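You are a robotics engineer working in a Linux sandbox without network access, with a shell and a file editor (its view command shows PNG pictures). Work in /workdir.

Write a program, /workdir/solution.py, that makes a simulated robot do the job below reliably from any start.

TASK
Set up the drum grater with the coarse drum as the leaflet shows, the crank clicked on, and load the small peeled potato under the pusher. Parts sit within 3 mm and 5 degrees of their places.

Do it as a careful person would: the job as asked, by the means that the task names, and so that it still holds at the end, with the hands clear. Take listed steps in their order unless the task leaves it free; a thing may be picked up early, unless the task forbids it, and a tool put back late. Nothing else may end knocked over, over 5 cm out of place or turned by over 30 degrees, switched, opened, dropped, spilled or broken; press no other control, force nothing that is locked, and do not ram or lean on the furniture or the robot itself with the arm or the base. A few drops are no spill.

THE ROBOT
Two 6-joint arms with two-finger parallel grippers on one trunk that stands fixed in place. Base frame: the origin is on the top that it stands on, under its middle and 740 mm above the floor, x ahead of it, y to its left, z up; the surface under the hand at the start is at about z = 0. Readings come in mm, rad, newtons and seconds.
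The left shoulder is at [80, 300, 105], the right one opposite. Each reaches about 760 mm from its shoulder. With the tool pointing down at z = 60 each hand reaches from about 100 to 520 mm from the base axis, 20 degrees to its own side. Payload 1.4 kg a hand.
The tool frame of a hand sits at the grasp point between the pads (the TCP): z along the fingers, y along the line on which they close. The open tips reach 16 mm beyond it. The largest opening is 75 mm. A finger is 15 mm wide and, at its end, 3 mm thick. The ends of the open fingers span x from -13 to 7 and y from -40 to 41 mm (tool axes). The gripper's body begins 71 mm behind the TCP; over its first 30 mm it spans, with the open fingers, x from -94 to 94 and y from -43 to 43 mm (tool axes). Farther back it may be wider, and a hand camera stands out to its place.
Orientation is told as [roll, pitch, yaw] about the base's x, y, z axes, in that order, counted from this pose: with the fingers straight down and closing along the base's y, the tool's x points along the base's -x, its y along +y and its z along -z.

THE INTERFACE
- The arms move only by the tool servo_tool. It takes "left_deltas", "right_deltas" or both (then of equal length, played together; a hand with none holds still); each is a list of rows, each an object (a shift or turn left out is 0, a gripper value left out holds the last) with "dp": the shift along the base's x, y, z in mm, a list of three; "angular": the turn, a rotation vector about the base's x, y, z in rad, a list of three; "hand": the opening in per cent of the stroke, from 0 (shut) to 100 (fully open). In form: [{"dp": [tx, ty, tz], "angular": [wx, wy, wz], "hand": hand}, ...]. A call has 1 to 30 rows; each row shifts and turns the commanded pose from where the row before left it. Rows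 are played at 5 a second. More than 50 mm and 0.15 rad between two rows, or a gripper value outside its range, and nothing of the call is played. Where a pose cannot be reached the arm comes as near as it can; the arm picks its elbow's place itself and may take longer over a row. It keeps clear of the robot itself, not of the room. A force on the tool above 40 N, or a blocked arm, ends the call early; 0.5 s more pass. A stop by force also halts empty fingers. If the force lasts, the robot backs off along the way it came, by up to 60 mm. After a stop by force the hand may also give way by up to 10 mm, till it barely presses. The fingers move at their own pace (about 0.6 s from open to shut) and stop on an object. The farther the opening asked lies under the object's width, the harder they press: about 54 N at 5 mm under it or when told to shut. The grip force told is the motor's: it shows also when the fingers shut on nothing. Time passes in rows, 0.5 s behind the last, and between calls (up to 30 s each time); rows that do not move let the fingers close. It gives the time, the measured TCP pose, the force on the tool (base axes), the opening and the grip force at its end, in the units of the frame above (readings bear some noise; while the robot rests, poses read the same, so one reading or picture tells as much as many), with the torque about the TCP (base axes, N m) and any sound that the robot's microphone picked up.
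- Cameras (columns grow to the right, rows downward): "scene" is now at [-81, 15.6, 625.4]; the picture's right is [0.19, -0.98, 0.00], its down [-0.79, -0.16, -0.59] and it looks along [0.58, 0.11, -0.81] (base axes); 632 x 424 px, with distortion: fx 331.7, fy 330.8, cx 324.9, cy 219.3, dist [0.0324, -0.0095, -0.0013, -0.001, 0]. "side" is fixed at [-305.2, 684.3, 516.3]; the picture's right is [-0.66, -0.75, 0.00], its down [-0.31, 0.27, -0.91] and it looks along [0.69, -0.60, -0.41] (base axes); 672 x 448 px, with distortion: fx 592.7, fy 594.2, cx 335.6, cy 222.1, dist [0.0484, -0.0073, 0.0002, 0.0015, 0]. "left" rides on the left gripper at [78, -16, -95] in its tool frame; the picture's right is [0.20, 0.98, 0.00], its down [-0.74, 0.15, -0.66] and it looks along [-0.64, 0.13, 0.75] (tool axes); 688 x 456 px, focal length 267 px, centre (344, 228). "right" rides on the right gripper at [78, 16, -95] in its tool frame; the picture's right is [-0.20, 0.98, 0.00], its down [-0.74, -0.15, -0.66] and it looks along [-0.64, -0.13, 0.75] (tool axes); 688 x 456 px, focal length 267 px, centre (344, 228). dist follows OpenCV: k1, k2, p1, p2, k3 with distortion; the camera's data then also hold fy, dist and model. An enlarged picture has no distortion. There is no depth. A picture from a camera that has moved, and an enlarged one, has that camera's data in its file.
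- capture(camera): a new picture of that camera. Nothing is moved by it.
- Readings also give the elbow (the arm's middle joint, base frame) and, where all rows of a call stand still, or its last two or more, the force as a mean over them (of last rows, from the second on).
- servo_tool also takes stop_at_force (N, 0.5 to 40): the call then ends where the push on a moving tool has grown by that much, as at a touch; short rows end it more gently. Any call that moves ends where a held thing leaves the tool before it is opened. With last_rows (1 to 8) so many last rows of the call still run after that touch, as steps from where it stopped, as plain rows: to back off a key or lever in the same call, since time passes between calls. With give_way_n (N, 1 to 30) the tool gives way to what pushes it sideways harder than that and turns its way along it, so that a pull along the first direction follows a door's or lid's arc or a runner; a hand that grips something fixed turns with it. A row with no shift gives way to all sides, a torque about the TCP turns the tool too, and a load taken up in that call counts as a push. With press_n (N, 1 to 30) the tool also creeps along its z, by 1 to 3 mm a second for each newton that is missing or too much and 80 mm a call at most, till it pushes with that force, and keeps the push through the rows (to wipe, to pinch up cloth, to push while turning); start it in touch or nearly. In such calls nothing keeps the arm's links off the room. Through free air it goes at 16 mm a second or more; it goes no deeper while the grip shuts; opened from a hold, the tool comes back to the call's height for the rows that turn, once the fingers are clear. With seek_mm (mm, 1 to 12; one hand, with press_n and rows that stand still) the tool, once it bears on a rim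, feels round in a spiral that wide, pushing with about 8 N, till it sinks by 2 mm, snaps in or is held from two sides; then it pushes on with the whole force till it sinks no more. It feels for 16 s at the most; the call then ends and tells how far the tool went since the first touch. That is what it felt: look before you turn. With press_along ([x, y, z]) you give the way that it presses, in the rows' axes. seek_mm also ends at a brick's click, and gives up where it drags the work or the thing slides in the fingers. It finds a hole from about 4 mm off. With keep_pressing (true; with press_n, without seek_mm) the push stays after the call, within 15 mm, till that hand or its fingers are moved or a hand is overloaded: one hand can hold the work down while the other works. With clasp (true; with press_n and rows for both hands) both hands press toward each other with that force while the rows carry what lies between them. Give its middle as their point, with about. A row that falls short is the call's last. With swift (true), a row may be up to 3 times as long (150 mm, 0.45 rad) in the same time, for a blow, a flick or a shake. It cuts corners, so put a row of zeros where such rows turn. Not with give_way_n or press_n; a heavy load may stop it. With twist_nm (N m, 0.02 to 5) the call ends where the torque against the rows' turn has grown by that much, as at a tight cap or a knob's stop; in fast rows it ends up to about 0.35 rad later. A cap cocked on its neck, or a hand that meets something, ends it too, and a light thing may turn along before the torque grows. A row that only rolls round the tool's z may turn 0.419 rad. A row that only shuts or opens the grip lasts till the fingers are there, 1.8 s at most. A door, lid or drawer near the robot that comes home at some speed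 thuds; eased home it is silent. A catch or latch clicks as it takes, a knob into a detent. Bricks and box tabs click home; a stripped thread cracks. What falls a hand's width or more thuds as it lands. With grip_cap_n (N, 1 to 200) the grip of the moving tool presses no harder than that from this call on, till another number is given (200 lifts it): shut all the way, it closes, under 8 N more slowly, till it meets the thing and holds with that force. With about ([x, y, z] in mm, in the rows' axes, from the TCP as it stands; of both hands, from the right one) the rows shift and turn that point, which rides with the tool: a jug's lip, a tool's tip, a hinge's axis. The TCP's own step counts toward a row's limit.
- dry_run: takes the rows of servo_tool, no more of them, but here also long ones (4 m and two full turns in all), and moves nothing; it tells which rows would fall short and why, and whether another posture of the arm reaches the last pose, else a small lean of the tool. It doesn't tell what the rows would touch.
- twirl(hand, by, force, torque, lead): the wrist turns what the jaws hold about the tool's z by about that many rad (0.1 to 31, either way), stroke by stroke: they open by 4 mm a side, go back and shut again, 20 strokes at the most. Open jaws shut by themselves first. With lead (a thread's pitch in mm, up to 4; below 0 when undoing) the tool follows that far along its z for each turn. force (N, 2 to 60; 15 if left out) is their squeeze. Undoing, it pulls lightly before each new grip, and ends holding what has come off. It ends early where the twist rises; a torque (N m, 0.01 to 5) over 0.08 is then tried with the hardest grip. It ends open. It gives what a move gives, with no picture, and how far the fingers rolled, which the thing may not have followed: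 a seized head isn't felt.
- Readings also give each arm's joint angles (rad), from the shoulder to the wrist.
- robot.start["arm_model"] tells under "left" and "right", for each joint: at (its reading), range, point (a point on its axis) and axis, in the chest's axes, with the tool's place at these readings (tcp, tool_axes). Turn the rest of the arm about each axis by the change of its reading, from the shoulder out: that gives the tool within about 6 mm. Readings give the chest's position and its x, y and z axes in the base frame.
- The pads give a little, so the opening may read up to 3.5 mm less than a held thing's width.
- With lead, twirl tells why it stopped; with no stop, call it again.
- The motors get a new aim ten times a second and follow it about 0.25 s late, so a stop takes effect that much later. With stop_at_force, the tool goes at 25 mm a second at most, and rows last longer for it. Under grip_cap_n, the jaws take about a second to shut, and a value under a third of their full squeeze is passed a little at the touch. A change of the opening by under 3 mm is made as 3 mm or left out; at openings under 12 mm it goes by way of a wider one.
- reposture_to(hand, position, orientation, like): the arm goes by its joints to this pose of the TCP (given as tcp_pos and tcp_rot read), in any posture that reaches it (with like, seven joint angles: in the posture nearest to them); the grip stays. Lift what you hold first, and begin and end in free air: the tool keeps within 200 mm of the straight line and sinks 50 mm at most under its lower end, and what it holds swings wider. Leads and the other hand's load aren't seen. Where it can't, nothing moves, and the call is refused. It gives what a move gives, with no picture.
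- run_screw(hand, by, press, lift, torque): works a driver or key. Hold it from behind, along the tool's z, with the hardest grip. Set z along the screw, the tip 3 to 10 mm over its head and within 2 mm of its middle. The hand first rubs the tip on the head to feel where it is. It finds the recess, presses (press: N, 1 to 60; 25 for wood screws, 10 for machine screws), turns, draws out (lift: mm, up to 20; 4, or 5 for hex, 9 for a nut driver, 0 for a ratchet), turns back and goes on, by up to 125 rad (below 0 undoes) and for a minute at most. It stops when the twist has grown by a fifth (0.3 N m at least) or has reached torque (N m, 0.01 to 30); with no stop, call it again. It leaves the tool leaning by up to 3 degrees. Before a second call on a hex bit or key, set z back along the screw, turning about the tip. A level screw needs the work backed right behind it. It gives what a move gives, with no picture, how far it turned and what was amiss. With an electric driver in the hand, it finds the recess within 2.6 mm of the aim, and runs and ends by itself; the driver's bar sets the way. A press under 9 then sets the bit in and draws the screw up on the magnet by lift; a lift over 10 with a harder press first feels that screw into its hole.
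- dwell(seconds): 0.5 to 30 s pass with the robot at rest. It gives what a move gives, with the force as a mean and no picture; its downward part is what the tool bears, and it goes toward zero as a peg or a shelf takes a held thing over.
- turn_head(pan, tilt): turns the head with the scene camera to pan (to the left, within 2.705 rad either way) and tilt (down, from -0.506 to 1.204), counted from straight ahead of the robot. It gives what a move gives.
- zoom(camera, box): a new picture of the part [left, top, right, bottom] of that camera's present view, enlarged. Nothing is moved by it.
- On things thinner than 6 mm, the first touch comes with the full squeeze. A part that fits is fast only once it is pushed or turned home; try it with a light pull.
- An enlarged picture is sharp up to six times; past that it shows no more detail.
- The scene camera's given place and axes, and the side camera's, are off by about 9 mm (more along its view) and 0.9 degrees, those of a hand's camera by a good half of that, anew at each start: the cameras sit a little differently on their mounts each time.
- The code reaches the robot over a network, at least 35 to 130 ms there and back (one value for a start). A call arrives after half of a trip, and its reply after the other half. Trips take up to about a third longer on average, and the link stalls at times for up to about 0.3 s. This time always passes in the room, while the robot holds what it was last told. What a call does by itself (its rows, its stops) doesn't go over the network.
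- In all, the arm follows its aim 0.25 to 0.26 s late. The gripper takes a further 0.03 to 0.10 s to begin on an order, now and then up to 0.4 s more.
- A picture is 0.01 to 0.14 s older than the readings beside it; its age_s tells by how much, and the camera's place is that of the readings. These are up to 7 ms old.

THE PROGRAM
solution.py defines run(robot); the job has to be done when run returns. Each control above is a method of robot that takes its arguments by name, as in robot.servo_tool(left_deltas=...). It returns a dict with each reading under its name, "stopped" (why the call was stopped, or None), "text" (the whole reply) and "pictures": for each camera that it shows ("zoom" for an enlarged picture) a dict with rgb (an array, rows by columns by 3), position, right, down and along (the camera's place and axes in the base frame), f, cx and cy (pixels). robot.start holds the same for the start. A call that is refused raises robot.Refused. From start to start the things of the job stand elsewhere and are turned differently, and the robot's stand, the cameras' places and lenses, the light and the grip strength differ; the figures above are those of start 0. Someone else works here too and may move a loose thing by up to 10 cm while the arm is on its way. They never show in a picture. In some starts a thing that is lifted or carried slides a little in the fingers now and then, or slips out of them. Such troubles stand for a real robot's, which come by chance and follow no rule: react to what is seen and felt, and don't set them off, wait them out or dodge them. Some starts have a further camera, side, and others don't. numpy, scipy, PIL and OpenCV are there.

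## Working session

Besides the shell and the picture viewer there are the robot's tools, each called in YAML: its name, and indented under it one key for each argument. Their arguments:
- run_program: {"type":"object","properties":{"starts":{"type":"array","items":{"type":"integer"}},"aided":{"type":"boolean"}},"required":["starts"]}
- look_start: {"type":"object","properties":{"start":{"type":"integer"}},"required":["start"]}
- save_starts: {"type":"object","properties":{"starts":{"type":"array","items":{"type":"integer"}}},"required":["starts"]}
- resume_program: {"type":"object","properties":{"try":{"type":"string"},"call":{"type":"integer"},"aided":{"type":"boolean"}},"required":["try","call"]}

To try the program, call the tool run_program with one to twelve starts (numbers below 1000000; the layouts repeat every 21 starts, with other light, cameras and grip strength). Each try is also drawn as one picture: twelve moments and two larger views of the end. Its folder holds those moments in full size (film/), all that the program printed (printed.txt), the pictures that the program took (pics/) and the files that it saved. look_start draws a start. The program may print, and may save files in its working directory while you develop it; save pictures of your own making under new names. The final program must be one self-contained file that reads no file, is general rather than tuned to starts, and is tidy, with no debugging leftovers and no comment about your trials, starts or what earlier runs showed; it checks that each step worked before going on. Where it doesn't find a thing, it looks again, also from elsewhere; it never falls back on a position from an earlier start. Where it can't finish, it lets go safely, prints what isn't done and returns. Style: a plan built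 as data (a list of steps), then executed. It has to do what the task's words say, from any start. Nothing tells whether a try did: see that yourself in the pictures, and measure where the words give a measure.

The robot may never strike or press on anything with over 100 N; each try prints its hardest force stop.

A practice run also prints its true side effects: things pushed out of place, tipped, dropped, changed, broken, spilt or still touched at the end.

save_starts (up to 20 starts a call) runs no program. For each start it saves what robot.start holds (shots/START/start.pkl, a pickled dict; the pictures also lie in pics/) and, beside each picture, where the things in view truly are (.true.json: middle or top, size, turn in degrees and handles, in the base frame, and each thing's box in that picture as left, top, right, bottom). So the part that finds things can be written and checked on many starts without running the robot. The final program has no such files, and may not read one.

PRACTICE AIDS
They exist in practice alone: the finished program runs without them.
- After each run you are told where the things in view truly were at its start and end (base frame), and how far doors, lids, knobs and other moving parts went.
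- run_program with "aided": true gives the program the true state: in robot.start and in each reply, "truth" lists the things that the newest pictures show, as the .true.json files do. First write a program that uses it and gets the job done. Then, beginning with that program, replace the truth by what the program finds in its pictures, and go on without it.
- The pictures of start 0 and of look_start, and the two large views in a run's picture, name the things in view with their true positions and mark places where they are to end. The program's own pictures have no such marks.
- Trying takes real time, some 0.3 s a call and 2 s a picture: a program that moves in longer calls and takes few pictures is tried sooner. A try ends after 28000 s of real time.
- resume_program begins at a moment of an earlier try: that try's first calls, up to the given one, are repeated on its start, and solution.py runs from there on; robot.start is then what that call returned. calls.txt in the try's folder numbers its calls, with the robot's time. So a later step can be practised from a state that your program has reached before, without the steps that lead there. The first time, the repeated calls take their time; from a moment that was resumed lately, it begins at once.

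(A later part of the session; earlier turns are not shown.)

```bash
cd /workdir; cat src/h_sight.py
```

```text
# ----------------------------------------------------------------------------
# Finding things and keeping track of them
# ----------------------------------------------------------------------------

HEAD_AIM = {'pan': -0.1, 'tilt': 0.95}
CELL = 100.0
CELLS = [at(x, y) for x in np.arange(50, 651, CELL) for y in np.arange(-600, 601, CELL)]
SPOTS = np.array([[at(x, y, 15) for y in range(-600, 601, 30)] for x in range(40, 521, 30)])
FLAT = ('board', 'leaflet', 'base')
TOPS = {'board': 10.0, 'base': 14.5}
PARTS = ('fine drum', 'housing', 'bowl', 'drum', 'pusher', 'potato', 'crank', 'pin')
LYING = slack((3.5, 3.5, 1.8), 3)    # of a part that the head alone has seen
# Turns after which a part looks much the same, and how far apart lines have to lie to tell (mm).
LOOK_ALIKE = {'housing': (turn(math.pi * Z), 2.2), 'pusher': (turn(math.pi / 2 * Z), 1.3)}
# A thing's telling colour, the least of it that shows (square mm), and the least support for a find.
SIGNS = {'board': ('wood', 9000, 0.3), 'leaflet': ('black', 300, 0.3), 'base': ('green', 4500, 0.4),
         'drum': ('red', 300, 0.4), 'fine drum': ('yellow', 300, 0.4), 'pusher': ('green', 1200, 0.4),
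         'potato': ('potato', 300, 0.4), 'crank': ('green', 250, 0.4), 'pin': ('red', 80, 0.4),
         'housing': ('cream', 3000, 0.35), 'bowl': ('steel', 3000, 0.4)}


def root_of(covariance):
    values, vectors = np.linalg.eigh(covariance)
    return vectors * np.sqrt(np.where(values > 1e-10, values, 0))


def widened(S, more):
    return root_of(S @ S.T + more @ more.T)


def loosened(thing, more, about=None):
    """A thing's slack and more, with turns about a point of its parent's frame; turns that don't show are left out."""
    more = more.copy()
    if about is not None:
        more[:3] += np.cross(more[3:].T, thing.local[:3, 3] - about).T
    S = widened(thing.slack, more)
    if thing.name in ROUND:
        axis = thing.local[:3, :3] @ ROUND[thing.name]
        S[3:] -= (np.eye(3) if thing.name == 'potato' else np.outer(axis, axis)) @ S[3:]
    return S


def loosen(thing, more, about=None):
    thing.slack = loosened(thing, more, about)


def reseat(thing, memory=0.0, along=0.5):
    """Draws what is believed of a seated part back into its seat's play, keeping a share of the rest."""
    seat, T = SEATS[thing.name], in_line(thing)
    if thing.name == 'bowl':
        thing.local, thing.slack = pose(at(*thing.local[:2, 3], seat.local[2, 3])), level_slack(1.5, 0)
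        return
    thing.local, thing.slack = nudged(T, memory * step_to(T, thing.local)), memory * thing.slack
    way, fresh = np.abs(seat.way), math.sqrt(1 - memory ** 2)
    loosen(thing, slack(along * way + fresh * seat.play * (1 - way), fresh * 1.2 + way * along * (thing.name == 'crank')))


def age(thing, along=0.5):
    """Lets a thing have shifted a little since it was last seen."""
    if on_seat(thing):
        reseat(thing, 0.5, along)
    else:
        loosen(thing, level_slack(0.7, 0.4) if thing.name in FLAT else slack((0.5, 0.5, 0.3), 0.5))


def astray(thing):
    """The slack for a thing that is not just where it was: slid in the fingers, along its seat, or on the table."""
    if on_seat(thing):
        return loosened(thing, slack(1.5 + 5 * np.abs(SEATS[thing.name].way), 4))
    if thing.parent:
        return loosened(thing, slack((8, 2, 8), (5, 14, 5)), at())
    return loosened(thing, level_slack(10, 7) if thing.name in FLAT else slack((11, 11, 2), (4, 4, 13)))


def stitch(whole, tiles, size):
    """One picture, size times as large, from enlarged tiles of different brightness."""
    wanted = cv2.resize(whole.rgb, None, fx=size, fy=size).astype(np.float32)
    total, weight = np.zeros_like(wanted), np.full(wanted.shape[:2], 1e-6, np.float32)
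    middle = size * (whole.middle + 0.5)
    for tile in tiles:
        k, rgb = size * whole.f / tile['f'], np.asarray(tile['rgb'], np.float32)
        M = np.column_stack([k * np.eye(2), middle - 0.5 - k * (np.array([tile['cx'], tile['cy']]) - 0.5)])
        fade = np.minimum(cv2.distanceTransform(np.pad(np.ones(rgb.shape[:2], np.uint8), 1), cv2.DIST_C, 3), 40)
        fade = cv2.warpAffine(fade[1:-1, 1:-1] - 1, M, weight.shape[::-1])
        rgb = cv2.warpAffine(rgb, M, weight.shape[::-1])
        a, b = wanted[fade > 0][::37, 1], rgb[fade > 0][::37, 1]
        plain = (np.maximum(a, b) < 240) & (np.minimum(a, b) > 30)
        total += rgb * fade[..., None] * (np.median(a[plain] / b[plain]) if plain.any() else 1)
        weight += fade
    return {'rgb': np.clip(total / weight[..., None], 0, 255).astype(np.uint8), 'f': size * whole.f, 'cx': middle[0], 'cy': middle[1]}


class Sight:
    """What is known of where things are, and the looks that keep it true."""

    def __init__(self, body):
        self.body, self.robot, self.arms = body, body.robot, list(body.arms.values())
        self.things, self.whole, self.view, self.cradles, self.refuted = [], {}, None, {}, []
        self.unseen = np.ones(SPOTS.shape[:2])
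        self.body.note(self.robot.turn_head(**HEAD_AIM))
        self.head = Frame('scene', camera_pose(self.robot.capture(camera='scene')['pictures']['scene']))
        self.head.slack = slack(9, 0.9)
        self.plates = [Frame(side + ' plate', pose(column(side) * [1, 1, 0]), SHAPES['plate']) for side in SIDE]
        for arm in self.arms:
            self.whole[arm.camera] = View(arm.camera, self.robot.capture(camera=arm.side)['pictures'][arm.side])
            arm.camera.slack = slack((5.5, 3, 5.5), 0.35)

    def get(self, name):
        return next((thing for thing in self.things if thing.name == name), None)

    def __getitem__(self, name):
        if not self.get(name):
            raise Trouble('the %s is not to be seen' % name)
        return self.get(name)

    def scenery(self):
        return [*self.things, *self.plates, *(f for arm in self.arms for f in (arm.hand, arm.links))]

    def level(self, spot):
        """The height of the table, board or base under a spot."""
        return max([TOPS[t.name] for t in self.things
                    if t.name in TOPS and t.shape.height_over(apply(inv(t.T), [at(*spot[:2], 5)]))[0] < 0], default=0.0)

    def note_cradle(self, thing):
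        """A part that lies as it was laid out has its cradle under it."""
        rise = thing.T[2, 0]
        if thing.name in CRADLES and self.level(thing.centre) and (0.2 < rise < 0.5 or thing.name == 'drum' and rise < 0.1):
            self.cradles[thing.name] = Frame('cradle', pose(thing.T[:3, 3] * (1, 1, 0), rot(yaw_of(thing.T) * Z)),
                                             CRADLES[thing.name])

    def panorama(self, camera, size):
        """All that a camera sees, size times as sharp."""
        whole = self.whole[camera] = View(camera, self.robot.capture(camera=camera.name)['pictures'][camera.name])
        tile = whole.size // size + (10, 7)
        corners = [(whole.size - tile) * (i, j) // (size - 1) for j in range(size) for i in range(size)]
        tiles = [self.robot.zoom(camera=camera.name, box=[*c.tolist(), *(c + tile).tolist()]) for c in corners]
        return View(camera, stitch(whole, [t['pictures']['zoom'] for t in tiles], size), whole.white)

    def coverage(self, camera, T, screens):
        """How well a camera at this pose sees the table round each of SPOTS, from 0 to 1."""
        whole, local = self.whole[camera], apply(inv(T), SPOTS)
        shown = (local[..., 2] > 15) & whole.inside(whole.pixels(local))
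        shown[shown] = ~hidden_by(screens, T[:3, 3], SPOTS[shown])
        return cv2.blur(shown.astype(np.float32), (3, 3)) ** 3

    def guesses(self, thing, view, ups, unclaimed):
        """The poses in which a thing's lines best match the view where enough of its colour is, the best first."""
        shape, area, sums, found = thing.shape, SIGNS[thing.name][1], cv2.integral(unclaimed), []
        carried = [t for t in self.things if thing in t.lineage()]
        for cell in (c for c in CELLS if thing.name == 'leaflet' or c[0] < 600):
            spot = cell if thing.name in FLAT else cell + self.level(cell) * Z
            middle = spot + shape.half.min() * Z
            scale = view.f / np.linalg.norm(middle - view.camera.T[:3, 3])
            pixel, reach = view.project(middle), (shape.radius + 0.4 * CELL) * scale
            (x0, y0), (x1, y1) = np.clip([pixel - reach, pixel + reach], 0, view.size).astype(int)
            if sums[y1, x1] - sums[y0, x1] - sums[y1, x0] + sums[y0, x0] < area * scale ** 2:
                continue
            shrink = int(np.clip(shape.radius * scale / 16, 2, 6))
            maps = view.search_maps(shrink)
            reach = np.ceil(np.abs(view.project(middle + 0.55 * CELL * np.array([X + Y, X - Y])) - pixel).max(0) / shrink)
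            reach = reach.astype(int)
            for up in ups:
                for yaw in self.headings(thing, up):
                    thing.local = resting(shape, up, spot, yaw)
                    trace = Trace(view, thing, carried, 110)
                    if len(trace) > 20:
                        index, layers, offsets, weights = template(trace, shrink)
                        score = match_template(maps, layers, (trace.pixels[index] + offsets + 0.5) / shrink - 0.5,
                                               weights, -reach, 2 * reach + 1)
                        best = np.unravel_index(score.argmax(), score.shape)
                        there = pixel + shrink * (best[::-1] - reach)
                        rise = 0 if thing.name in FLAT else self.level(view.on_level(there, middle[2])) - spot[2]
                        place = view.on_level(there, middle[2] + rise)
                        found.append((score[best], shifted(thing.local, place - middle)))
        return [T for _, T in sorted(found, key=lambda item: -item[0])]

    @staticmethod
    def headings(thing, up):
        if thing.name == 'leaflet':
            return np.arange(-12, 13, 4) * DEG
        if thing.name == 'board':
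            return np.arange(0, 180, 6) * DEG
        if thing.name == 'potato' or abs(up @ ROUND.get(thing.name, at())) > 0.9:
            return [0.0]
        return np.arange(0, 360, 8 if thing.name == 'base' else 12) * DEG

    @staticmethod
    def claimed(view, things, sought):
        """Where in the view these things may show the colour of the one sought; a tall one may cover a leaflet's foot."""
        mask, colour = np.zeros(view.size[::-1], np.uint8), SIGNS[sought][0]
        for thing in things:
            foot = at(43, 0, 85) * (thing.name == 'leaflet' and sought in ('pusher', 'drum'))
            for solid in thing.shape.solids if colour != 'cream' else ():
                corners = solid.corners + (solid.corners[:, 2:] < 50) * foot
                if COLOURS[solid.colour] == colour or thing.name == 'leaflet':
                    cv2.fillConvexPoly(mask, cv2.convexHull(view.project(apply(thing.T, corners)).astype(np.int32)), 1)
        return mask

    def spill(self, thing, view, unclaimed):
        """How much of a thing's telling colour shows close round it, for the area that it covers."""
        if thing.name in (*FLAT, 'housing', 'bowl'):
            return 0.0
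        own, scale = self.claimed(view, [thing], thing.name), view.f / np.linalg.norm(thing.centre - view.camera.T[:3, 3])
        inner, outer = (cv2.dilate(own, np.ones((2 * int(mm * scale) + 3,) * 2, np.uint8)) for mm in (1.5, 20))
        return min(float(unclaimed[outer > inner].sum()) / max(np.count_nonzero(own), 1), 0.25)

    def overlap(self, thing):
        """How deep a thing lies in the others."""
        points = apply(thing.T, np.vstack([thing.shape.skin(20), *(s.centre for s in thing.shape.solids)]))
        others = [o for o in self.scenery() + [TRUNK] if o is not thing and o.name != 'board']
        if thing.name in FLAT:
            return max([2 * thing.shape.half[1] - 30 - np.linalg.norm(o.centre - thing.centre)
                        for o in self.things if o.name == thing.name], default=0)
        return -min(o.shape.height_over(apply(inv(o.T), points)).min() for o in others)

    def is_refuted(self, thing):
        """Whether a close look has shown nothing where a thing is taken to lie."""
        return any(name == thing.name and gap(T, U)[0] < 12 and gap(T, U)[1] < 0.3
                   for name, U in self.refuted for T in variants(name, thing.T))

    def finds(self, thing, view, ups, tilt, unclaimed):
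        """A few poses in which a thing shows in the view with these directions up: their worth, support and pose."""
        is_flat, tried = thing.name in FLAT, []
        for T in self.guesses(thing, view, ups, unclaimed):
            thing.local = T
            if any(gap(T, U)[0] < 15 and gap(T, U)[1] < 0.35 for U in tried) or self.overlap(thing) > 14:
                continue
            tried.append(T)
            play = level_slack(10, 5) if is_flat else slack((6, 6, 2), (tilt, tilt, 7))
            fit = Fit({thing: play, self.head: self.head.slack * is_flat}, self.scenery())
            if fit.lock(view, thing, SIGNS[thing.name][2]) and self.overlap(thing) < 8:
                trace = Trace(view, thing, self.scenery())
                support = fit.support[view, thing] * min(1, 0.2 + len(trace) / trace.unhidden)
                worth = support - 0.12 * self.is_refuted(thing) - 0.012 * (tilt - 6)
                if worth > SIGNS[thing.name][2]:
                    yield worth - self.spill(thing, view, unclaimed), support, thing.local
            fit.set(0 * fit.u)
            if len(tried) == 8:
                break

    def search(self, thing, view):
        """Looks all over the view for a thing, in its usual poses first, and adds it to those known."""
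        (colour, _, needed), before, found = SIGNS[thing.name], thing.local, []
        unclaimed = view.colours[COLOURS.index(colour)] * (1 - self.claimed(view, self.things, thing.name))
        for ups, tilt in [*((ups, 6) for ups in RESTS[thing.name]), (leanings(thing.name), 10)]:
            if all(worth < needed + 0.2 for worth, *_ in found):
                found += self.finds(thing, view, ups, tilt, unclaimed)
        _, thing.support, thing.local = max(found, key=lambda find: find[0], default=(0, thing.support, before))
        if found:
            thing.slack = level_slack(12, 2) if thing.name in FLAT else LYING
            self.things.append(thing)
            self.turns_out_otherwise(thing, [view])
        return bool(found)

    def keep(self, fit):
        """Stores what a fit has told of each frame."""
        covariance = np.linalg.inv(fit.information)
        for f, (_, S, part) in fit.free.items():
            f.slack = root_of(S @ covariance[part, part] @ S.T)
        for arm in self.arms:
            if arm.hand in fit.free:
                _, S, part = fit.free[arm.hand]
                arm.learn(S, fit.u[part], covariance[part, part])

    def calibrate(self, view):
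        """Finds where the head's camera truly sits, from the arms' plates and the flat things."""
        flat = [t for t in self.things if t.name in FLAT]
        fit = Fit({self.head: self.head.slack, **{t: t.slack for t in flat},
                   **{p: level_slack(0.5, 0.2) for p in self.plates}}, self.scenery())
        for thing in flat + self.plates:
            fit.lock(view, thing, 0.25)
        fit.finish()
        self.keep(fit)

    def survey(self):
        """Finds again, in a new panorama from the head, all that has been lost or moved."""
        self.view = None
        view = self.view = self.panorama(self.head, 3)
        for thing in sorted(self.things, key=lambda t: len(t.lineage())):
            if thing in self.things and thing.name != 'leaflet' and not self.confirm(thing, view):
                if thing.name not in FLAT:
                    self.forget(thing)
                else:
                    self.things.remove(thing)
                    if not self.search(thing, view):
                        self.things.append(thing)
        for name in FLAT + PARTS:
            if name == PARTS[0] and np.abs(self.head.slack).max() > 5:
                self.calibrate(view)
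            for _ in range(sum(t.name == name for t in self.things), 1 + (name in FLAT[:2])):
                if not self.is_seated(name, view) and not self.search(Frame(name, shape=SHAPES[name]), view):
                    break
        for thing in self.things:
            if thing.name in PARTS and not thing.parent:
                self.ground(thing)
        view.maps.clear()
        unseen = 1 - 0.85 * self.coverage(self.head, self.head.T, self.scenery())
        self.unseen = np.minimum(self.unseen, unseen) if self.missing() else np.ones_like(unseen)

    def missing(self):
        return [name for name in ('base', *SEATS) if not self.get(name)]

    def seek(self, camera):
        """Looks for the missing parts in all that a hand's camera sees."""
        view = self.panorama(camera, 2)
        known = [t for t in self.things if t.name not in ROUGHNESS]
        fit, _ = match([{f: f.slack for f in (camera.parent, *known)}], self.scenery(), [view], [], known)
        self.keep(fit)
        LOG.append(' '.join('%s%d' % (t.name[:3], 100 * s) for (_, t), s in fit.support.items()))  # DEV
        for name in self.missing():
            self.search(Frame(name, shape=SHAPES[name]), view)
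        self.unseen *= 1 - 0.85 * self.coverage(camera, camera.T, self.scenery())

    def ground(self, thing):
        """Moves a loose part along the head's line of sight, on which it is least well known, till it rests on something."""
        points, sight = apply(thing.T, thing.shape.corners), self.head.T[:3, 3] - thing.centre
        height = min(points[:, 2].min(), *(t.shape.height_over(apply(inv(t.T), points)).min()
                                           for t in self.things if t.name in TOPS))
        thing.local = shifted(thing.local, -np.clip(height, -5, 4) * sight / sight[2])

    def confirm(self, thing, view):
        """Whether a thing is about where it is taken to be, or too much hidden to tell."""
        trace = Trace(view, thing, self.scenery())
        if on_seat(thing) and thing.name == 'potato':
            return not self.is_on('pusher') or self.holds_pusher_up()
        if len(trace) < 0.4 * trace.unhidden and not on_seat(thing) or any(arm.held is thing for arm in self.arms):
            return True
        before, is_loose = thing.T, not on_seat(thing) and thing.name not in FLAT
        if on_seat(thing):
            age(thing, 1.5)
        elif not is_loose:
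            loosen(thing, level_slack(2, 1.5))
        fit = Fit({thing: slack((3, 3, 0.5), (1, 1, 3)) if is_loose else thing.slack}, self.scenery())
        fit.lock(view, thing, SIGNS[thing.name][2] if on_seat(thing) else max(0.3, 0.78 * thing.support))
        if not is_loose:
            self.keep(fit)
        elif gap(before, thing.T)[0] < 3:
            thing.local = before
        else:
            thing.slack = LYING
        LOG.append('%s%d' % (thing.name[:3], 100 * fit.support.get((view, thing), 0)))  # DEV
        return bool(fit.pairs)

    def is_seated(self, name, view):
        """Whether a lost part is on its way into its seat; if so, it is known again."""
        seat = SEATS.get(name)
        parent = seat and self.get(seat.on)
        if not parent or parent.name != 'base' and not on_seat(parent):
            return False
        thing, finds = Frame(name, seat.local, SHAPES[name], parent), []
        if name == 'potato':
            finds = [(1, thing.local, thing.slack)] * (self.holds_pusher_up() or self.shows_potato(view))
        else:
            turns = [turn(a * DEG * X) for a in range(-48, 97, 16)] if name == 'crank' else [np.eye(4)]
            for short, T in itertools.product(np.arange(-16 * (name == 'pusher'), seat.touch - 3, 12), turns):
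                thing.local, thing.slack = shifted(seat.local @ T, -short * seat.way), np.zeros((6, 6))
                reseat(thing, 0, 5)
                fit = Fit({thing: thing.slack}, self.scenery())
                if fit.lock(view, thing, SIGNS[name][2]):
                    self.keep(fit)
                    finds.append((fit.support[view, thing], thing.local, thing.slack))
        if finds:
            _, thing.local, thing.slack = max(finds, key=lambda find: find[0])
            self.things.append(thing)
            LOG.append('seated %s %.2f' % (name, _))  # DEV
        return bool(finds)

    def is_on(self, name):
        return bool(self.get(name)) and on_seat(self[name])

    def holds_pusher_up(self):
        return self.is_on('pusher') and bool(miss(self['pusher'])[0] > -10)

    def shows_potato(self, view):
        """Whether a hand's view down the hopper shows the potato, which is darker and more yellow in there."""
        pixels = view.project(apply(self['housing'].T, np.vstack([circle(at(z=124), r) for r in (4, 8, 12)])))
        share = np.max([sample(view.colours[COLOURS.index(c)], pixels) for c in ('potato', 'yellow', 'wood')], 0).mean()
        LOG.append('hopper %.2f' % share)  # DEV
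        return view.camera is not self.head and bool(share > 0.4)

    def forget(self, thing):
        self.things = [t for t in self.things if thing not in t.lineage()]

    def is_bare(self, spot, radius):
        """Whether the last panorama shows nothing but table or board round a spot."""
        pixels = self.view.project(np.vstack([circle(spot, r, Z, 90) for r in np.arange(4, radius, 2.0)]))
        slope = np.hypot(*(sample(s, pixels) for s in self.view.slopes)).max(-1)
        return self.view.inside(pixels).all() and (slope > 6).mean() < 0.004

    def close_up(self, camera, things):
        """An enlarged picture of as much of the things as a camera sees, or None."""
        whole, margin = self.whole[camera], 9 if camera is self.head else 28
        pixels = np.vstack([Trace(whole, thing, self.scenery(), 120).pixels for thing in things])
        if len(pixels) < 16:
            return None
        low, high = pixels.min(0) - margin, pixels.max(0) + margin
        size = np.clip(((high - low) / whole.size).max(), 1 / 6, 1) * whole.size
        corner = np.clip((low + high - size) / 2, 0, whole.size - size)
        box = np.concatenate([corner, corner + size]).astype(int).tolist()
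        return View(camera, self.robot.zoom(camera=camera.name, box=box)['pictures']['zoom'], whole.white)

    def look(self, things, cameras, around=(), wide=False):
        """Takes pictures of things and mends all poses by them; things around them help where they show.

        A thing has to be found by one camera at least, and a single one by the last, unless it is hidden from that.
        """
        views = [self.close_up(c, [*things, *around] if wide and c is not self.head else things) for c in cameras]
        views = [view for view in views if view]
        frames = dict.fromkeys(f for thing in [*things, *around, *cameras] for f in thing.lineage())
        for f in frames:
            if f.shape in SHAPES.values():
                age(f)
        slacks, before = {f: f.slack for f in frames}, {thing: thing.T for thing in things}
        wider = {**slacks, **{f: astray(f) for f in (*things, *(t.lineage()[-1] for t in things if on_seat(t)))}}
        wider.update({arm.hand: widened(arm.hand.slack, slack(5, 1)) for arm in self.arms if arm.hand in frames})
        fit, wanted = match([slacks, wider], self.scenery(), views, things, around)
        self.keep(fit)
        for view, thing in wanted:
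            is_needed = view.camera is cameras[-1] and len(things) == 1
            if not any(t is thing and (v is view or not is_needed) for v, t in fit.pairs):
                if thing.name in PARTS and not thing.parent:
                    self.refuted.append((thing.name, before[thing]))
                    self.forget(thing)
                raise Trouble('the %s is not where it was' % thing.name)
        for thing in things:
            if not on_seat(thing) and self.turns_out_otherwise(thing, [view for view, t in fit.pairs if t is thing]):
                raise Trouble('the %s is turned otherwise than it seemed' % thing.name)

    def calibrate_hands(self):
        """Finds where the hands' cameras truly sit, from the fingers at a few openings."""
        fits = {arm: Fit({arm.camera: arm.camera.slack}, []) for arm in self.arms}
        for opening in (STROKE, 40, 12):
            self.body.fingers(self.arms, opening)
            for arm, fit in fits.items():
                fingers = Frame('fingers', shape=Shape(*finger_solids(round(arm.opening, 1))), parent=arm.hand)
                fit.lock(self.close_up(arm.camera, [fingers]), fingers)
        for fit in fits.values():
            fit.finish()
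            self.keep(fit)

    def turns_out_otherwise(self, thing, views):
        """Whether the lines that tell a thing from its look-alike pose speak for that pose; if so, it is turned."""
        if thing.name not in LOOK_ALIKE or not views:
            return False
        (change, apart), start, poses, traces, shown = LOOK_ALIKE[thing.name], thing.local, [], [], [0, 0]
        for thing.local in (start, start @ change):
            trial = Fit({thing: slack(2, 1.5)}, self.scenery())
            trial.polish([(view, thing) for view in views], trial.u, trial.information, (3, 1.6, 1))
            poses.append(thing.local)
            traces.append([Trace(view, thing, self.scenery(), 600) for view in views])
        for k in (0, 1):
            for own, other in zip(traces[k], traces[1 - k]):
                if len(own) and len(other):
                    own.find_edges(4)
                    near = np.exp(-0.5 * (own.offsets / np.maximum(1.2, 0.4 * own.scale)[:, None]) ** 2)
                    telling = cdist(own.pixels, other.pixels).min(1) > np.maximum(3, apart * own.scale)
                    shown[k] += (own.good * near).max(1)[telling].sum()
        is_better = shown[1] > 1.4 * shown[0] + 6
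        LOG.append('alike %d:%d' % tuple(shown))  # DEV
        thing.local = poses[1] if is_better else start
        return is_better
```

```bash
cd /workdir; cat src/g_arm.py src/f_space.py
```

```text
# ----------------------------------------------------------------------------
# Moving the arms
# ----------------------------------------------------------------------------

LOG = []  # DEV
STROKE = 75.0
STIFFNESS = np.array([80, 80, 80, 10, 10, 10]) * 1e3      # N mm per rad
DEAD_BAND = np.array([5.5, 15.5, 15, 16, 14, 10]) * 1e-3  # rad: how far a joint stops short of its aim
SCATTER = np.array([1.9, 2.8, 3.7, 3.4, 2.9, 2.4]) * 1e-3  # rad: how much that varies from move to move
BACKLASH = np.array([2.7, 0, 0, 0, 0, 0]) * 1e-3          # rad, to either side, where gravity does not take it up
PASSING_ERROR = 0.38 * DEG                                # of a joint's reading: the part that changes with the posture
NO_WRENCH = np.zeros(6)
BACKING = 3.0                                             # N: how much harder than the push a backer pushes at least


class Trouble(Exception):
    """Something went wrong that another go may mend."""


def succeeds(action, *arguments):
    """Runs an action; a trouble in it is told, and ends only that action."""
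    try:
        action(*arguments)
    except Exception as trouble:
        print('Trouble: %s.' % trouble)
        return False
    return True


def wrench_at(hand, point, force, torque=(0, 0, 0)):
    """A force at a point and a torque, as a wrench about the tool."""
    return np.concatenate([force, np.cross(point - hand[:3, 3], force) + torque])


def error_modes(side, q):
    """How the joints lie off their readings by each of an arm's errors.

    These are the joints' lasting errors, a shift and a lean of the whole arm, and the joints' passing errors.
    """
    J, whole = jacobian(side, q), np.eye(6)
    whole[:3, 3:] = np.cross(np.eye(3), forward(side, q)[:3, 3] - at(300, 0, 100)).T
    weighted = J.T * [1, 1, 1, 1e4, 1e4, 1e4]
    return np.hstack([np.eye(6), np.linalg.solve(weighted @ J + 100 * np.eye(6), weighted @ whole), np.eye(6)])


def first_spread(side, q):
    """The covariance of these errors at the start, where they turn the tool more than they shift it."""
    J, lasting = jacobian(side, q), np.zeros((18, 9))
    lasting[:9, :6] = np.vstack([np.eye(6), -J[:3]]) * [0.3, 0.3, 0.3, 2, 1, 2]
    lasting[:6, 6:] = np.linalg.inv(J)[:, 3:] * 1.1
    own = np.concatenate([np.array([0.3, 0.6, 0.3, 0.3, 0.3, 0.3]) * DEG, [1.2] * 3, [0.5 * DEG] * 3, [PASSING_ERROR] * 6])
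    return lasting @ lasting.T * DEG ** 2 + np.diag(own ** 2)


class Arm:
    """One arm: where it truly is, and the aims that bring its soft, sticky joints elsewhere."""

    def __init__(self, side, reply):
        self.side, self.held = side, None
        self.hand, self.links = Frame(side + ' hand'), Frame(side + ' arm')
        self.camera = Frame(side, camera_mount(side), parent=self.hand)
        self.aim = self.read = inverse(side, read_pose(reply, side))[0]
        self.heading, self.lash, self.shy, self.tried = np.zeros(6), np.zeros(6), 0.0, []
        self.lag = np.column_stack([np.zeros(6), DEAD_BAND])
        self.lag_spread = np.tile(np.diag([0.004, 0.002]) ** 2, (6, 1, 1))
        self.errors, self.spread = np.zeros(18), first_spread(side, self.read)
        self.update(reply)

    @property
    def offset(self):
        return self.modes @ self.errors

    @property
    def q(self):
        return self.read + self.offset + self.lash

    def update(self, reply):
        read = inverse(self.side, read_pose(reply, self.side))[0]
        self.moved = read - self.read
        self.lash = np.clip(self.lash - self.moved, -BACKLASH, BACKLASH)
        self.lag_spread[:, 0, 0] += 0.003 ** 2 * np.linalg.norm(self.moved)
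        keep = np.concatenate([np.ones(12), np.full(6, math.exp(-np.linalg.norm(self.moved) / 0.7))])
        self.errors = keep * self.errors
        self.spread = np.outer(keep, keep) * self.spread + np.diag((1 - keep ** 2) * PASSING_ERROR ** 2)
        self.read, self.opening = read, float(np.clip(reply[self.side + '_opening'], 0, STROKE))
        self.force, self.modes = np.array(reply[self.side + '_ft_force']), error_modes(self.side, read)
        self.place()

    def place(self):
        self.root = np.linalg.cholesky(self.modes @ self.spread @ self.modes.T + np.eye(6) * (0.04 * DEG) ** 2)
        self.hand.local, self.hand.shape = forward(self.side, self.q), hand_shape(self.side, round(self.opening))
        self.hand.slack = jacobian(self.side, self.q) @ self.root
        self.links.shape = Balls(link_centres(self.side, self.q), LINK_RADII)

    def ghost(self, q, opening=None):
        """The hand and the links as they would stand in another posture."""
        return [Frame('hand', forward(self.side, q), hand_shape(self.side, round(opening or self.opening))),
                Frame('arm', shape=Balls(link_centres(self.side, q), LINK_RADII))]

    def learn(self, S, u, covariance):
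        """Takes in what a picture has told about the hand's pose, in units of a slack S no less than its own."""
        root = np.linalg.solve(jacobian(self.side, self.q), S)
        self.spread[12:, 12:] += root @ root.T - self.root @ self.root.T
        gain = self.spread @ self.modes.T @ np.linalg.inv(root).T
        self.errors = self.errors + gain @ u
        self.spread = self.spread - gain @ (np.eye(6) - covariance) @ gain.T
        self.place()

    def solve(self, T):
        q, room = inverse(self.side, T)
        if np.min(room) < 0:
            raise Trouble('the %s hand cannot reach there' % self.side)
        return q

    def load(self):
        """The wrench that bears what the hand holds."""
        if self.held is None:
            return NO_WRENCH
        return wrench_at(self.hand.T, self.held.centre, WEIGHTS[self.held.name] * Z)

    def rows(self, postures, wrench):
        """Rows that lead through the postures, aiming past the joints' friction."""
        wrench = wrench + self.load()
        last, aim, rows = self.q, forward(self.side, self.aim), []
        moving = np.ptp([last, *postures], axis=0) > 0.0012
        self.heading, self.run = np.zeros(6), np.zeros(6)
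        for q in postures:
            change, last = q - last, q
            heading = moving * np.where(np.abs(change) > 2e-4, np.sign(change), self.heading)
            self.run = np.where(heading == self.heading, self.run, 0) + np.abs(change)
            self.heading, self.bend = heading, jacobian(self.side, q).T @ wrench / STIFFNESS
            past = self.lag[:, 0] + np.where(heading, (self.lag[:, 1] + BACKLASH) * heading, -self.lash)
            offset = error_modes(self.side, q - self.offset - self.lash) @ self.errors
            self.aim = np.clip(q - offset + past + self.bend, Q_LOW, Q_HIGH)
            step = step_to(aim, forward(self.side, self.aim))
            count = int(max(np.linalg.norm(step[:3]) / 49, np.linalg.norm(step[3:]) / 0.147)) + 1
            rows += [{'dp': (step[:3] / count).tolist(), 'angular': (step[3:] / count).tolist()}] * count
            aim = forward(self.side, self.aim)
        return rows

    def adapt(self):
        """Learns each joint's sag and dead band from where a move through free air has left it."""
        for j, heading in enumerate(self.heading):
            h, spread = np.array([1, heading]), self.lag_spread[j]
            surprise = self.aim[j] - self.bend[j] - self.read[j] - h @ self.lag[j]
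            if surprise * heading > 0 or self.run[j] > 0.002 < self.moved[j] * heading or self.run[j] > 0.02:
                gain = spread @ h / (h @ spread @ h + SCATTER[j] ** 2)
                self.lag[j] += gain * surprise
                self.lag_spread[j] = spread - np.outer(gain, h @ spread) + np.eye(2) * 0.0003 ** 2

    def lose_aim(self):
        """After a stop, the aim lies about where the arm is."""
        self.aim, self.lag[:, 0] = self.read, 0
        self.lag_spread[:, 0, 0] += 0.01 ** 2

    def mended(self, T, point, weights):
        """A posture nearer to a pose by as few joints as will do, since each joint that moves adds scatter."""
        here = self.hand.T @ pose(point)
        J = jacobian(self.side, self.q)
        J[:3] += np.cross(J[3:].T, here[:3, 3] - self.hand.T[:3, 3]).T
        J, miss, choices = weights @ J, weights @ step_to(here, T @ pose(point)), []
        for used in itertools.product((0, 1), repeat=6):
            change = np.linalg.lstsq(J * used, miss, rcond=None)[0]
            scatter = 0.5 * ((J * used * SCATTER) ** 2).sum()
            choices.append((((J @ change - miss) ** 2).sum() + scatter + 300 * change @ change, used, change))
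        return self.q + min(choices, key=lambda choice: choice[:2])[2]

    def along_joints(self, goal, pace=1.0):
        """Postures on the straight way in joint space, slow at both ends."""
        poses = forward(self.side, np.linspace(self.q, goal, 9))
        mm, rad = 8 * np.max([gap(A, B) for A, B in zip(poses, poses[1:])], 0)
        count = int(1.5 * max(mm / 40, rad / 0.12) / pace) + 2
        t = np.arange(1, count + 1) / count
        return self.q + (3 * t ** 2 - 2 * t ** 3)[:, None] * (goal - self.q)

    def along_line(self, T, stride=8.0, partly=False):
        """Postures on the straight way to a pose of the hand; if partly, only as far as the arm reaches."""
        step = step_to(self.hand.T, T)
        count = int(max(np.linalg.norm(step[:3]) / stride, np.linalg.norm(step[3:]) * 180 / stride)) + 1
        poses = np.array([nudged(self.hand.T, step * k / count) for k in range(1, count + 1)])
        if partly:
            q, room = inverse(self.side, poses)
            return [self.q, *q[np.cumprod(room > -0.01) > 0]]
        return self.solve(poses)


class Body:
    """Both arms, and the calls that move them."""

    def __init__(self, robot):
        self.robot, self.clicks = robot, 0
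        self.arms = {side: Arm(side, robot.start) for side in SIDE}

    def note(self, reply):
        for arm in self.arms.values():
            arm.update(reply)
        self.clicks += bool(re.search(r'heard.*(snap|click)', reply['text']))
        return reply

    def play(self, paths, wrenches=None):
        """Plays postures for one arm or both; with wrenches the arms are taken to be in touch."""
        rows = {arm: arm.rows(path, (wrenches or {}).get(arm, NO_WRENCH)) for arm, path in paths.items()}
        count = max(map(len, rows.values()))
        for first in range(0, count, 30):
            reply = self.note(self.robot.servo_tool(**{
                arm.side + '_deltas': (own + [{}] * (count - len(own)))[first:first + 30]
                for arm, own in rows.items()}))
            cut = re.search(r'.*(stopped|out of reach|short by).*', reply['text'])
            if cut or reply['stopped']:
                for arm in rows:
                    arm.lose_aim()
                    arm.shy += 12 * ("robot's body" in reply['text'])
                raise Trouble('a move ended early: %s' % (reply['stopped'] or cut.group(0)))
        for arm in paths if wrenches is None else ():
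            arm.adapt()

    def line(self, arm, T, stride=8.0, partly=False):
        self.play({arm: arm.along_line(T, stride, partly)})

    def settle(self, arm, T, point=(0, 0, 0), way=(0, 0, 0)):
        """Goes to a pose, and mends it till a point of the hand's frame lies right, above all across a way.

        Gives how far off the hand stays.
        """
        weights = np.diag([1, 1, 1, 45, 45, 45.0])
        weights[:3, :3] -= 0.65 * np.outer(way, way)
        if gap(arm.hand.T, T)[0] > 5:
            self.line(arm, T, 5)
        offs = []
        for count in range(7):
            q = arm.mended(T, point, weights)
            offs.append(np.linalg.norm(weights @ step_to(arm.hand.T @ pose(point), T @ pose(point))))
            LOG.append('(%.1f' % offs[-1] + (' F%.0f)' % np.linalg.norm(arm.force) if offs[-1] > 2 else ')'))  # DEV
            is_blocked = min(offs[-3:]) > 2 and (count >= 2 and np.ptp(offs[-3:]) < 0.8 or np.linalg.norm(arm.force) > 6)
            if count == 6 or offs[-1] < 0.55 or is_blocked or np.abs(q - arm.q).max() < 0.0012:
                break
            self.play({arm: [q]})
        return offs[-1]

    def advance(self, arm, goal, way, lead, limit, blend, backer=None):
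        """Feels its way along a line toward a pose, pushing harder while it sticks; gives how far short it ends.

        lead is the point of the hand's frame that pushes, limit(distance) the hardest push at a
        distance from the goal, and blend(distance) how much of its drift off the line is mended.
        A backer is an arm that bears on the work from the other side and pushes back.
        """
        force, stuck, rubbing, backing, stand, clicks = 0.0, 0, 0.0, BACKING, backer and backer.q, self.clicks
        while stuck < 2 and self.clicks == clicks:
            tip = apply(arm.hand.T, lead)
            left = way @ (apply(goal, lead) - tip)
            if left < 0.4:
                break
            stride = min(left + 0.5, 3.0 if force or left < 10 or blend(left) == 1 else 6)
            drift = step_to(arm.hand.T @ pose(lead), shifted(goal, -left * way) @ pose(lead))
            T = shifted(nudged(arm.hand.T @ pose(lead), blend(left) * drift), stride * way) @ pose(-lead)
            paths, wrenches = {arm: arm.along_line(T, 3)}, {arm: wrench_at(T, apply(T, lead), force * way)}
            if backer:
                paths[backer] = [stand]
                wrenches[backer] = wrench_at(backer.hand.T, apply(T, lead), -(force + backing) * way)
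            self.play(paths, wrenches)
            moved, felt = way @ (apply(arm.hand.T, lead) - tip), -arm.force @ way
            LOG.append('%.1f~%.1f/%.0f/%.0f' % (left, np.linalg.norm(drift[:3]), force, felt) + ('/%.0f' % (backer.force @ way) if backer else ''))  # DEV
            if backer and force:
                backing = np.clip(backing + 0.5 * (felt + 2 - backer.force @ way), BACKING, 3 * BACKING)
            is_enough = max(force, felt - rubbing) >= limit(left)
            stuck = stuck + 1 if moved < 0.25 * stride and is_enough else 0
            if moved > 0.7 * stride and not force:
                rubbing = np.clip(felt, 0, 2)
            if moved < 0.4 * stride and not is_enough:
                force += max(1.0, 0.3 * force)
            elif moved > 1.1 * stride:
                force = max(0.0, 0.6 * force - 0.5)
            force = min(force, limit(left))
        return way @ (apply(goal, lead) - apply(arm.hand.T, lead))

    def drag(self, arm, poses, wrench, free, most):
        """Leads a thing that drags through poses, pulling along the free axes as much as it lags."""
        wrench = wrench.copy()
        for T in poses:
            self.play({arm: arm.along_line(T, 6)}, {arm: wrench})
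            J = jacobian(arm.side, arm.q)
            give = (J / STIFFNESS @ J.T)[np.ix_(free, free)]
            lag = step_to(arm.hand.T, T)[free]
            wrench[free] = np.clip(wrench[free] + 0.5 * np.linalg.solve(give, lag), -most, most)
            LOG.append(str(np.round(lag * [1, 1, 57][:len(lag)])) + str(np.round(wrench[free])))  # DEV

    def relax(self, *arms):
        """Takes the tension out of arms that are in touch."""
        for _ in range(1 + any(np.linalg.norm(arm.force) > 7 for arm in arms)):
            self.play({arm: [arm.q, arm.q] for arm in arms}, {})

    def fingers(self, arms, opening, force=200):
        rows = [{'hand': float(np.clip(100 * opening / STROKE, 0, 100))}, {}, {}]
        self.note(self.robot.servo_tool(**{arm.side + '_deltas': rows for arm in arms}, grip_cap_n=force))
# ----------------------------------------------------------------------------
# Keeping clear of things, and finding ways between them
# ----------------------------------------------------------------------------

JOINT_REACH = np.array([450, 480, 400, 260, 200, 130.0])
FAR = 45.0
BERTH = 18.0    # the robot refuses to bring its links nearer to each other than about this
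ROOM_MIDDLE, ROOM_HALF = np.array([200, 0]), np.array([520, 700])    # the arms stay over the table


def clearance(points, obstacles, shy, radii=0.0):
    """The least clearance of each set of points from the table and the obstacles; the robot's body counts shy larger."""
    flat = points.reshape(-1, 3)
    reach = FAR + np.max(radii)
    height = np.minimum(np.minimum(flat[:, 2], reach), (ROOM_HALF - np.abs(flat[:, :2] - ROOM_MIDDLE)).min(1))
    for thing in obstacles:
        extra = shy * (isinstance(thing.shape, Balls) or thing in FEET)
        height = np.minimum(height, thing.shape.height_over(apply(inv(thing.T), flat), reach + extra) - extra)
    return (height.reshape(points.shape[:-1]) - radii).min(-1)


def own_clearance(points, links):
    """The least clearance of each set of a hand's points from the arm's own shoulder and upper arm."""
    squares = (points ** 2).sum(-1)[:, None] - 2 * links[:, :5] @ points.transpose(0, 2, 1)
    return (np.sqrt(np.maximum(squares.min(2) + (links[:, :5] ** 2).sum(-1), 0)) - LINK_RADII[:5] - 2).min(1)


class Space:
    """The postures of one arm, with its present opening and load, among obstacles."""

    random = np.random.default_rng(1)

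    def __init__(self, arm, obstacles):
        self.side, self.obstacles, self.shy = arm.side, obstacles, arm.shy
        load = [apply(arm.held.local, arm.held.shape.skin(14))] if arm.held else []
        self.points = np.concatenate([*hand_skin(arm.side, round(arm.opening)), *load])

    def clearance(self, q):
        points, links = apply(forward(self.side, q), self.points), link_centres(self.side, q)
        others = [o for o in self.obstacles if o.name != self.side + ' foot']
        return np.minimum.reduce([clearance(points, self.obstacles, self.shy),
                                  np.linalg.norm((links[:, 10] - column(self.side))[:, :2], axis=1) - NEAREST,
                                  own_clearance(points, links) - self.shy,
                                  clearance(links[:, 1:], others, self.shy + BERTH, LINK_RADII[1:]) + 5])

    def route(self, start, goal, margins=(38, 26, 16)):
        """Postures to pass through from start to goal, or None."""
        ends = np.array([start, goal])
        room = self.clearance(ends) - 2

        def length(a, b):
            return np.linalg.norm((b - a) * JOINT_REACH, axis=-1)

        def is_free(a, b):
            q = np.linspace(a, b, int(length(a, b) / 16) + 2)
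            needed = np.minimum(margin, (room + 0.2 * length(ends, q[:, None])).min(1))
            return all((self.clearance(q[k::4]) >= needed[k::4]).all() for k in range(min(4, len(q))))

        def grow(tree, target, most):
            k = int(np.argmin(length(np.array([q for q, _ in tree]), target)))
            for share in (1, 0.5, 0.2):
                t = min(1, share * most / (length(tree[k][0], target) + 1e-9))
                q = tree[k][0] + t * (target - tree[k][0])
                if is_free(tree[k][0], q):
                    tree.append((q, k))
                    return q
            return None

        def branch(tree):
            k, out = len(tree) - 1, []
            while k is not None:
                out.append(tree[k][0])
                k = tree[k][1]
            return out

        for margin in margins:
            if is_free(start, goal):
                return [goal]
            trees = [(start, None)], [(goal, None)]
            for n in range(160):
                target = start + self.random.uniform(-0.2, 1.2, 6) * (goal - start)
                target += self.random.normal((0, -0.25, -0.15, -0.1, 0, 0), (0.25, 0.35, 0.35, 0.4, 0.35, 0.4))
                target = np.clip(target, Q_LOW + (0.1, 0.6, 0.7, 0.1, 0.3, 0.1), Q_HIGH - (0.1, 0.3, 0.3, 0.1, 0.3, 0.1))
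                new = grow(trees[n % 2], target, 260)
                met = None if new is None else grow(trees[1 - n % 2], new, 3000)
                if met is not None and np.allclose(met, new):
                    path = branch(trees[0])[::-1] + branch(trees[1])[1:]
                    return self.shorten(path, is_free)[1:]
        return None

    def shorten(self, path, is_free):
        for attempt in range(14):
            k = 0
            while k + 2 < len(path) and attempt % 6 == 0:
                if is_free(path[k], path[k + 2]):
                    del path[k + 1]
                else:
                    k += 1
            if len(path) > 2:
                k = self.random.integers(1, len(path) - 1)
                q = path[k] + self.random.uniform(0, 0.7, 6) * ((path[k - 1] + path[k + 1]) / 2 - path[k])
                if is_free(path[k - 1], q) and is_free(q, path[k + 1]):
                    path[k] = q
        return path
```

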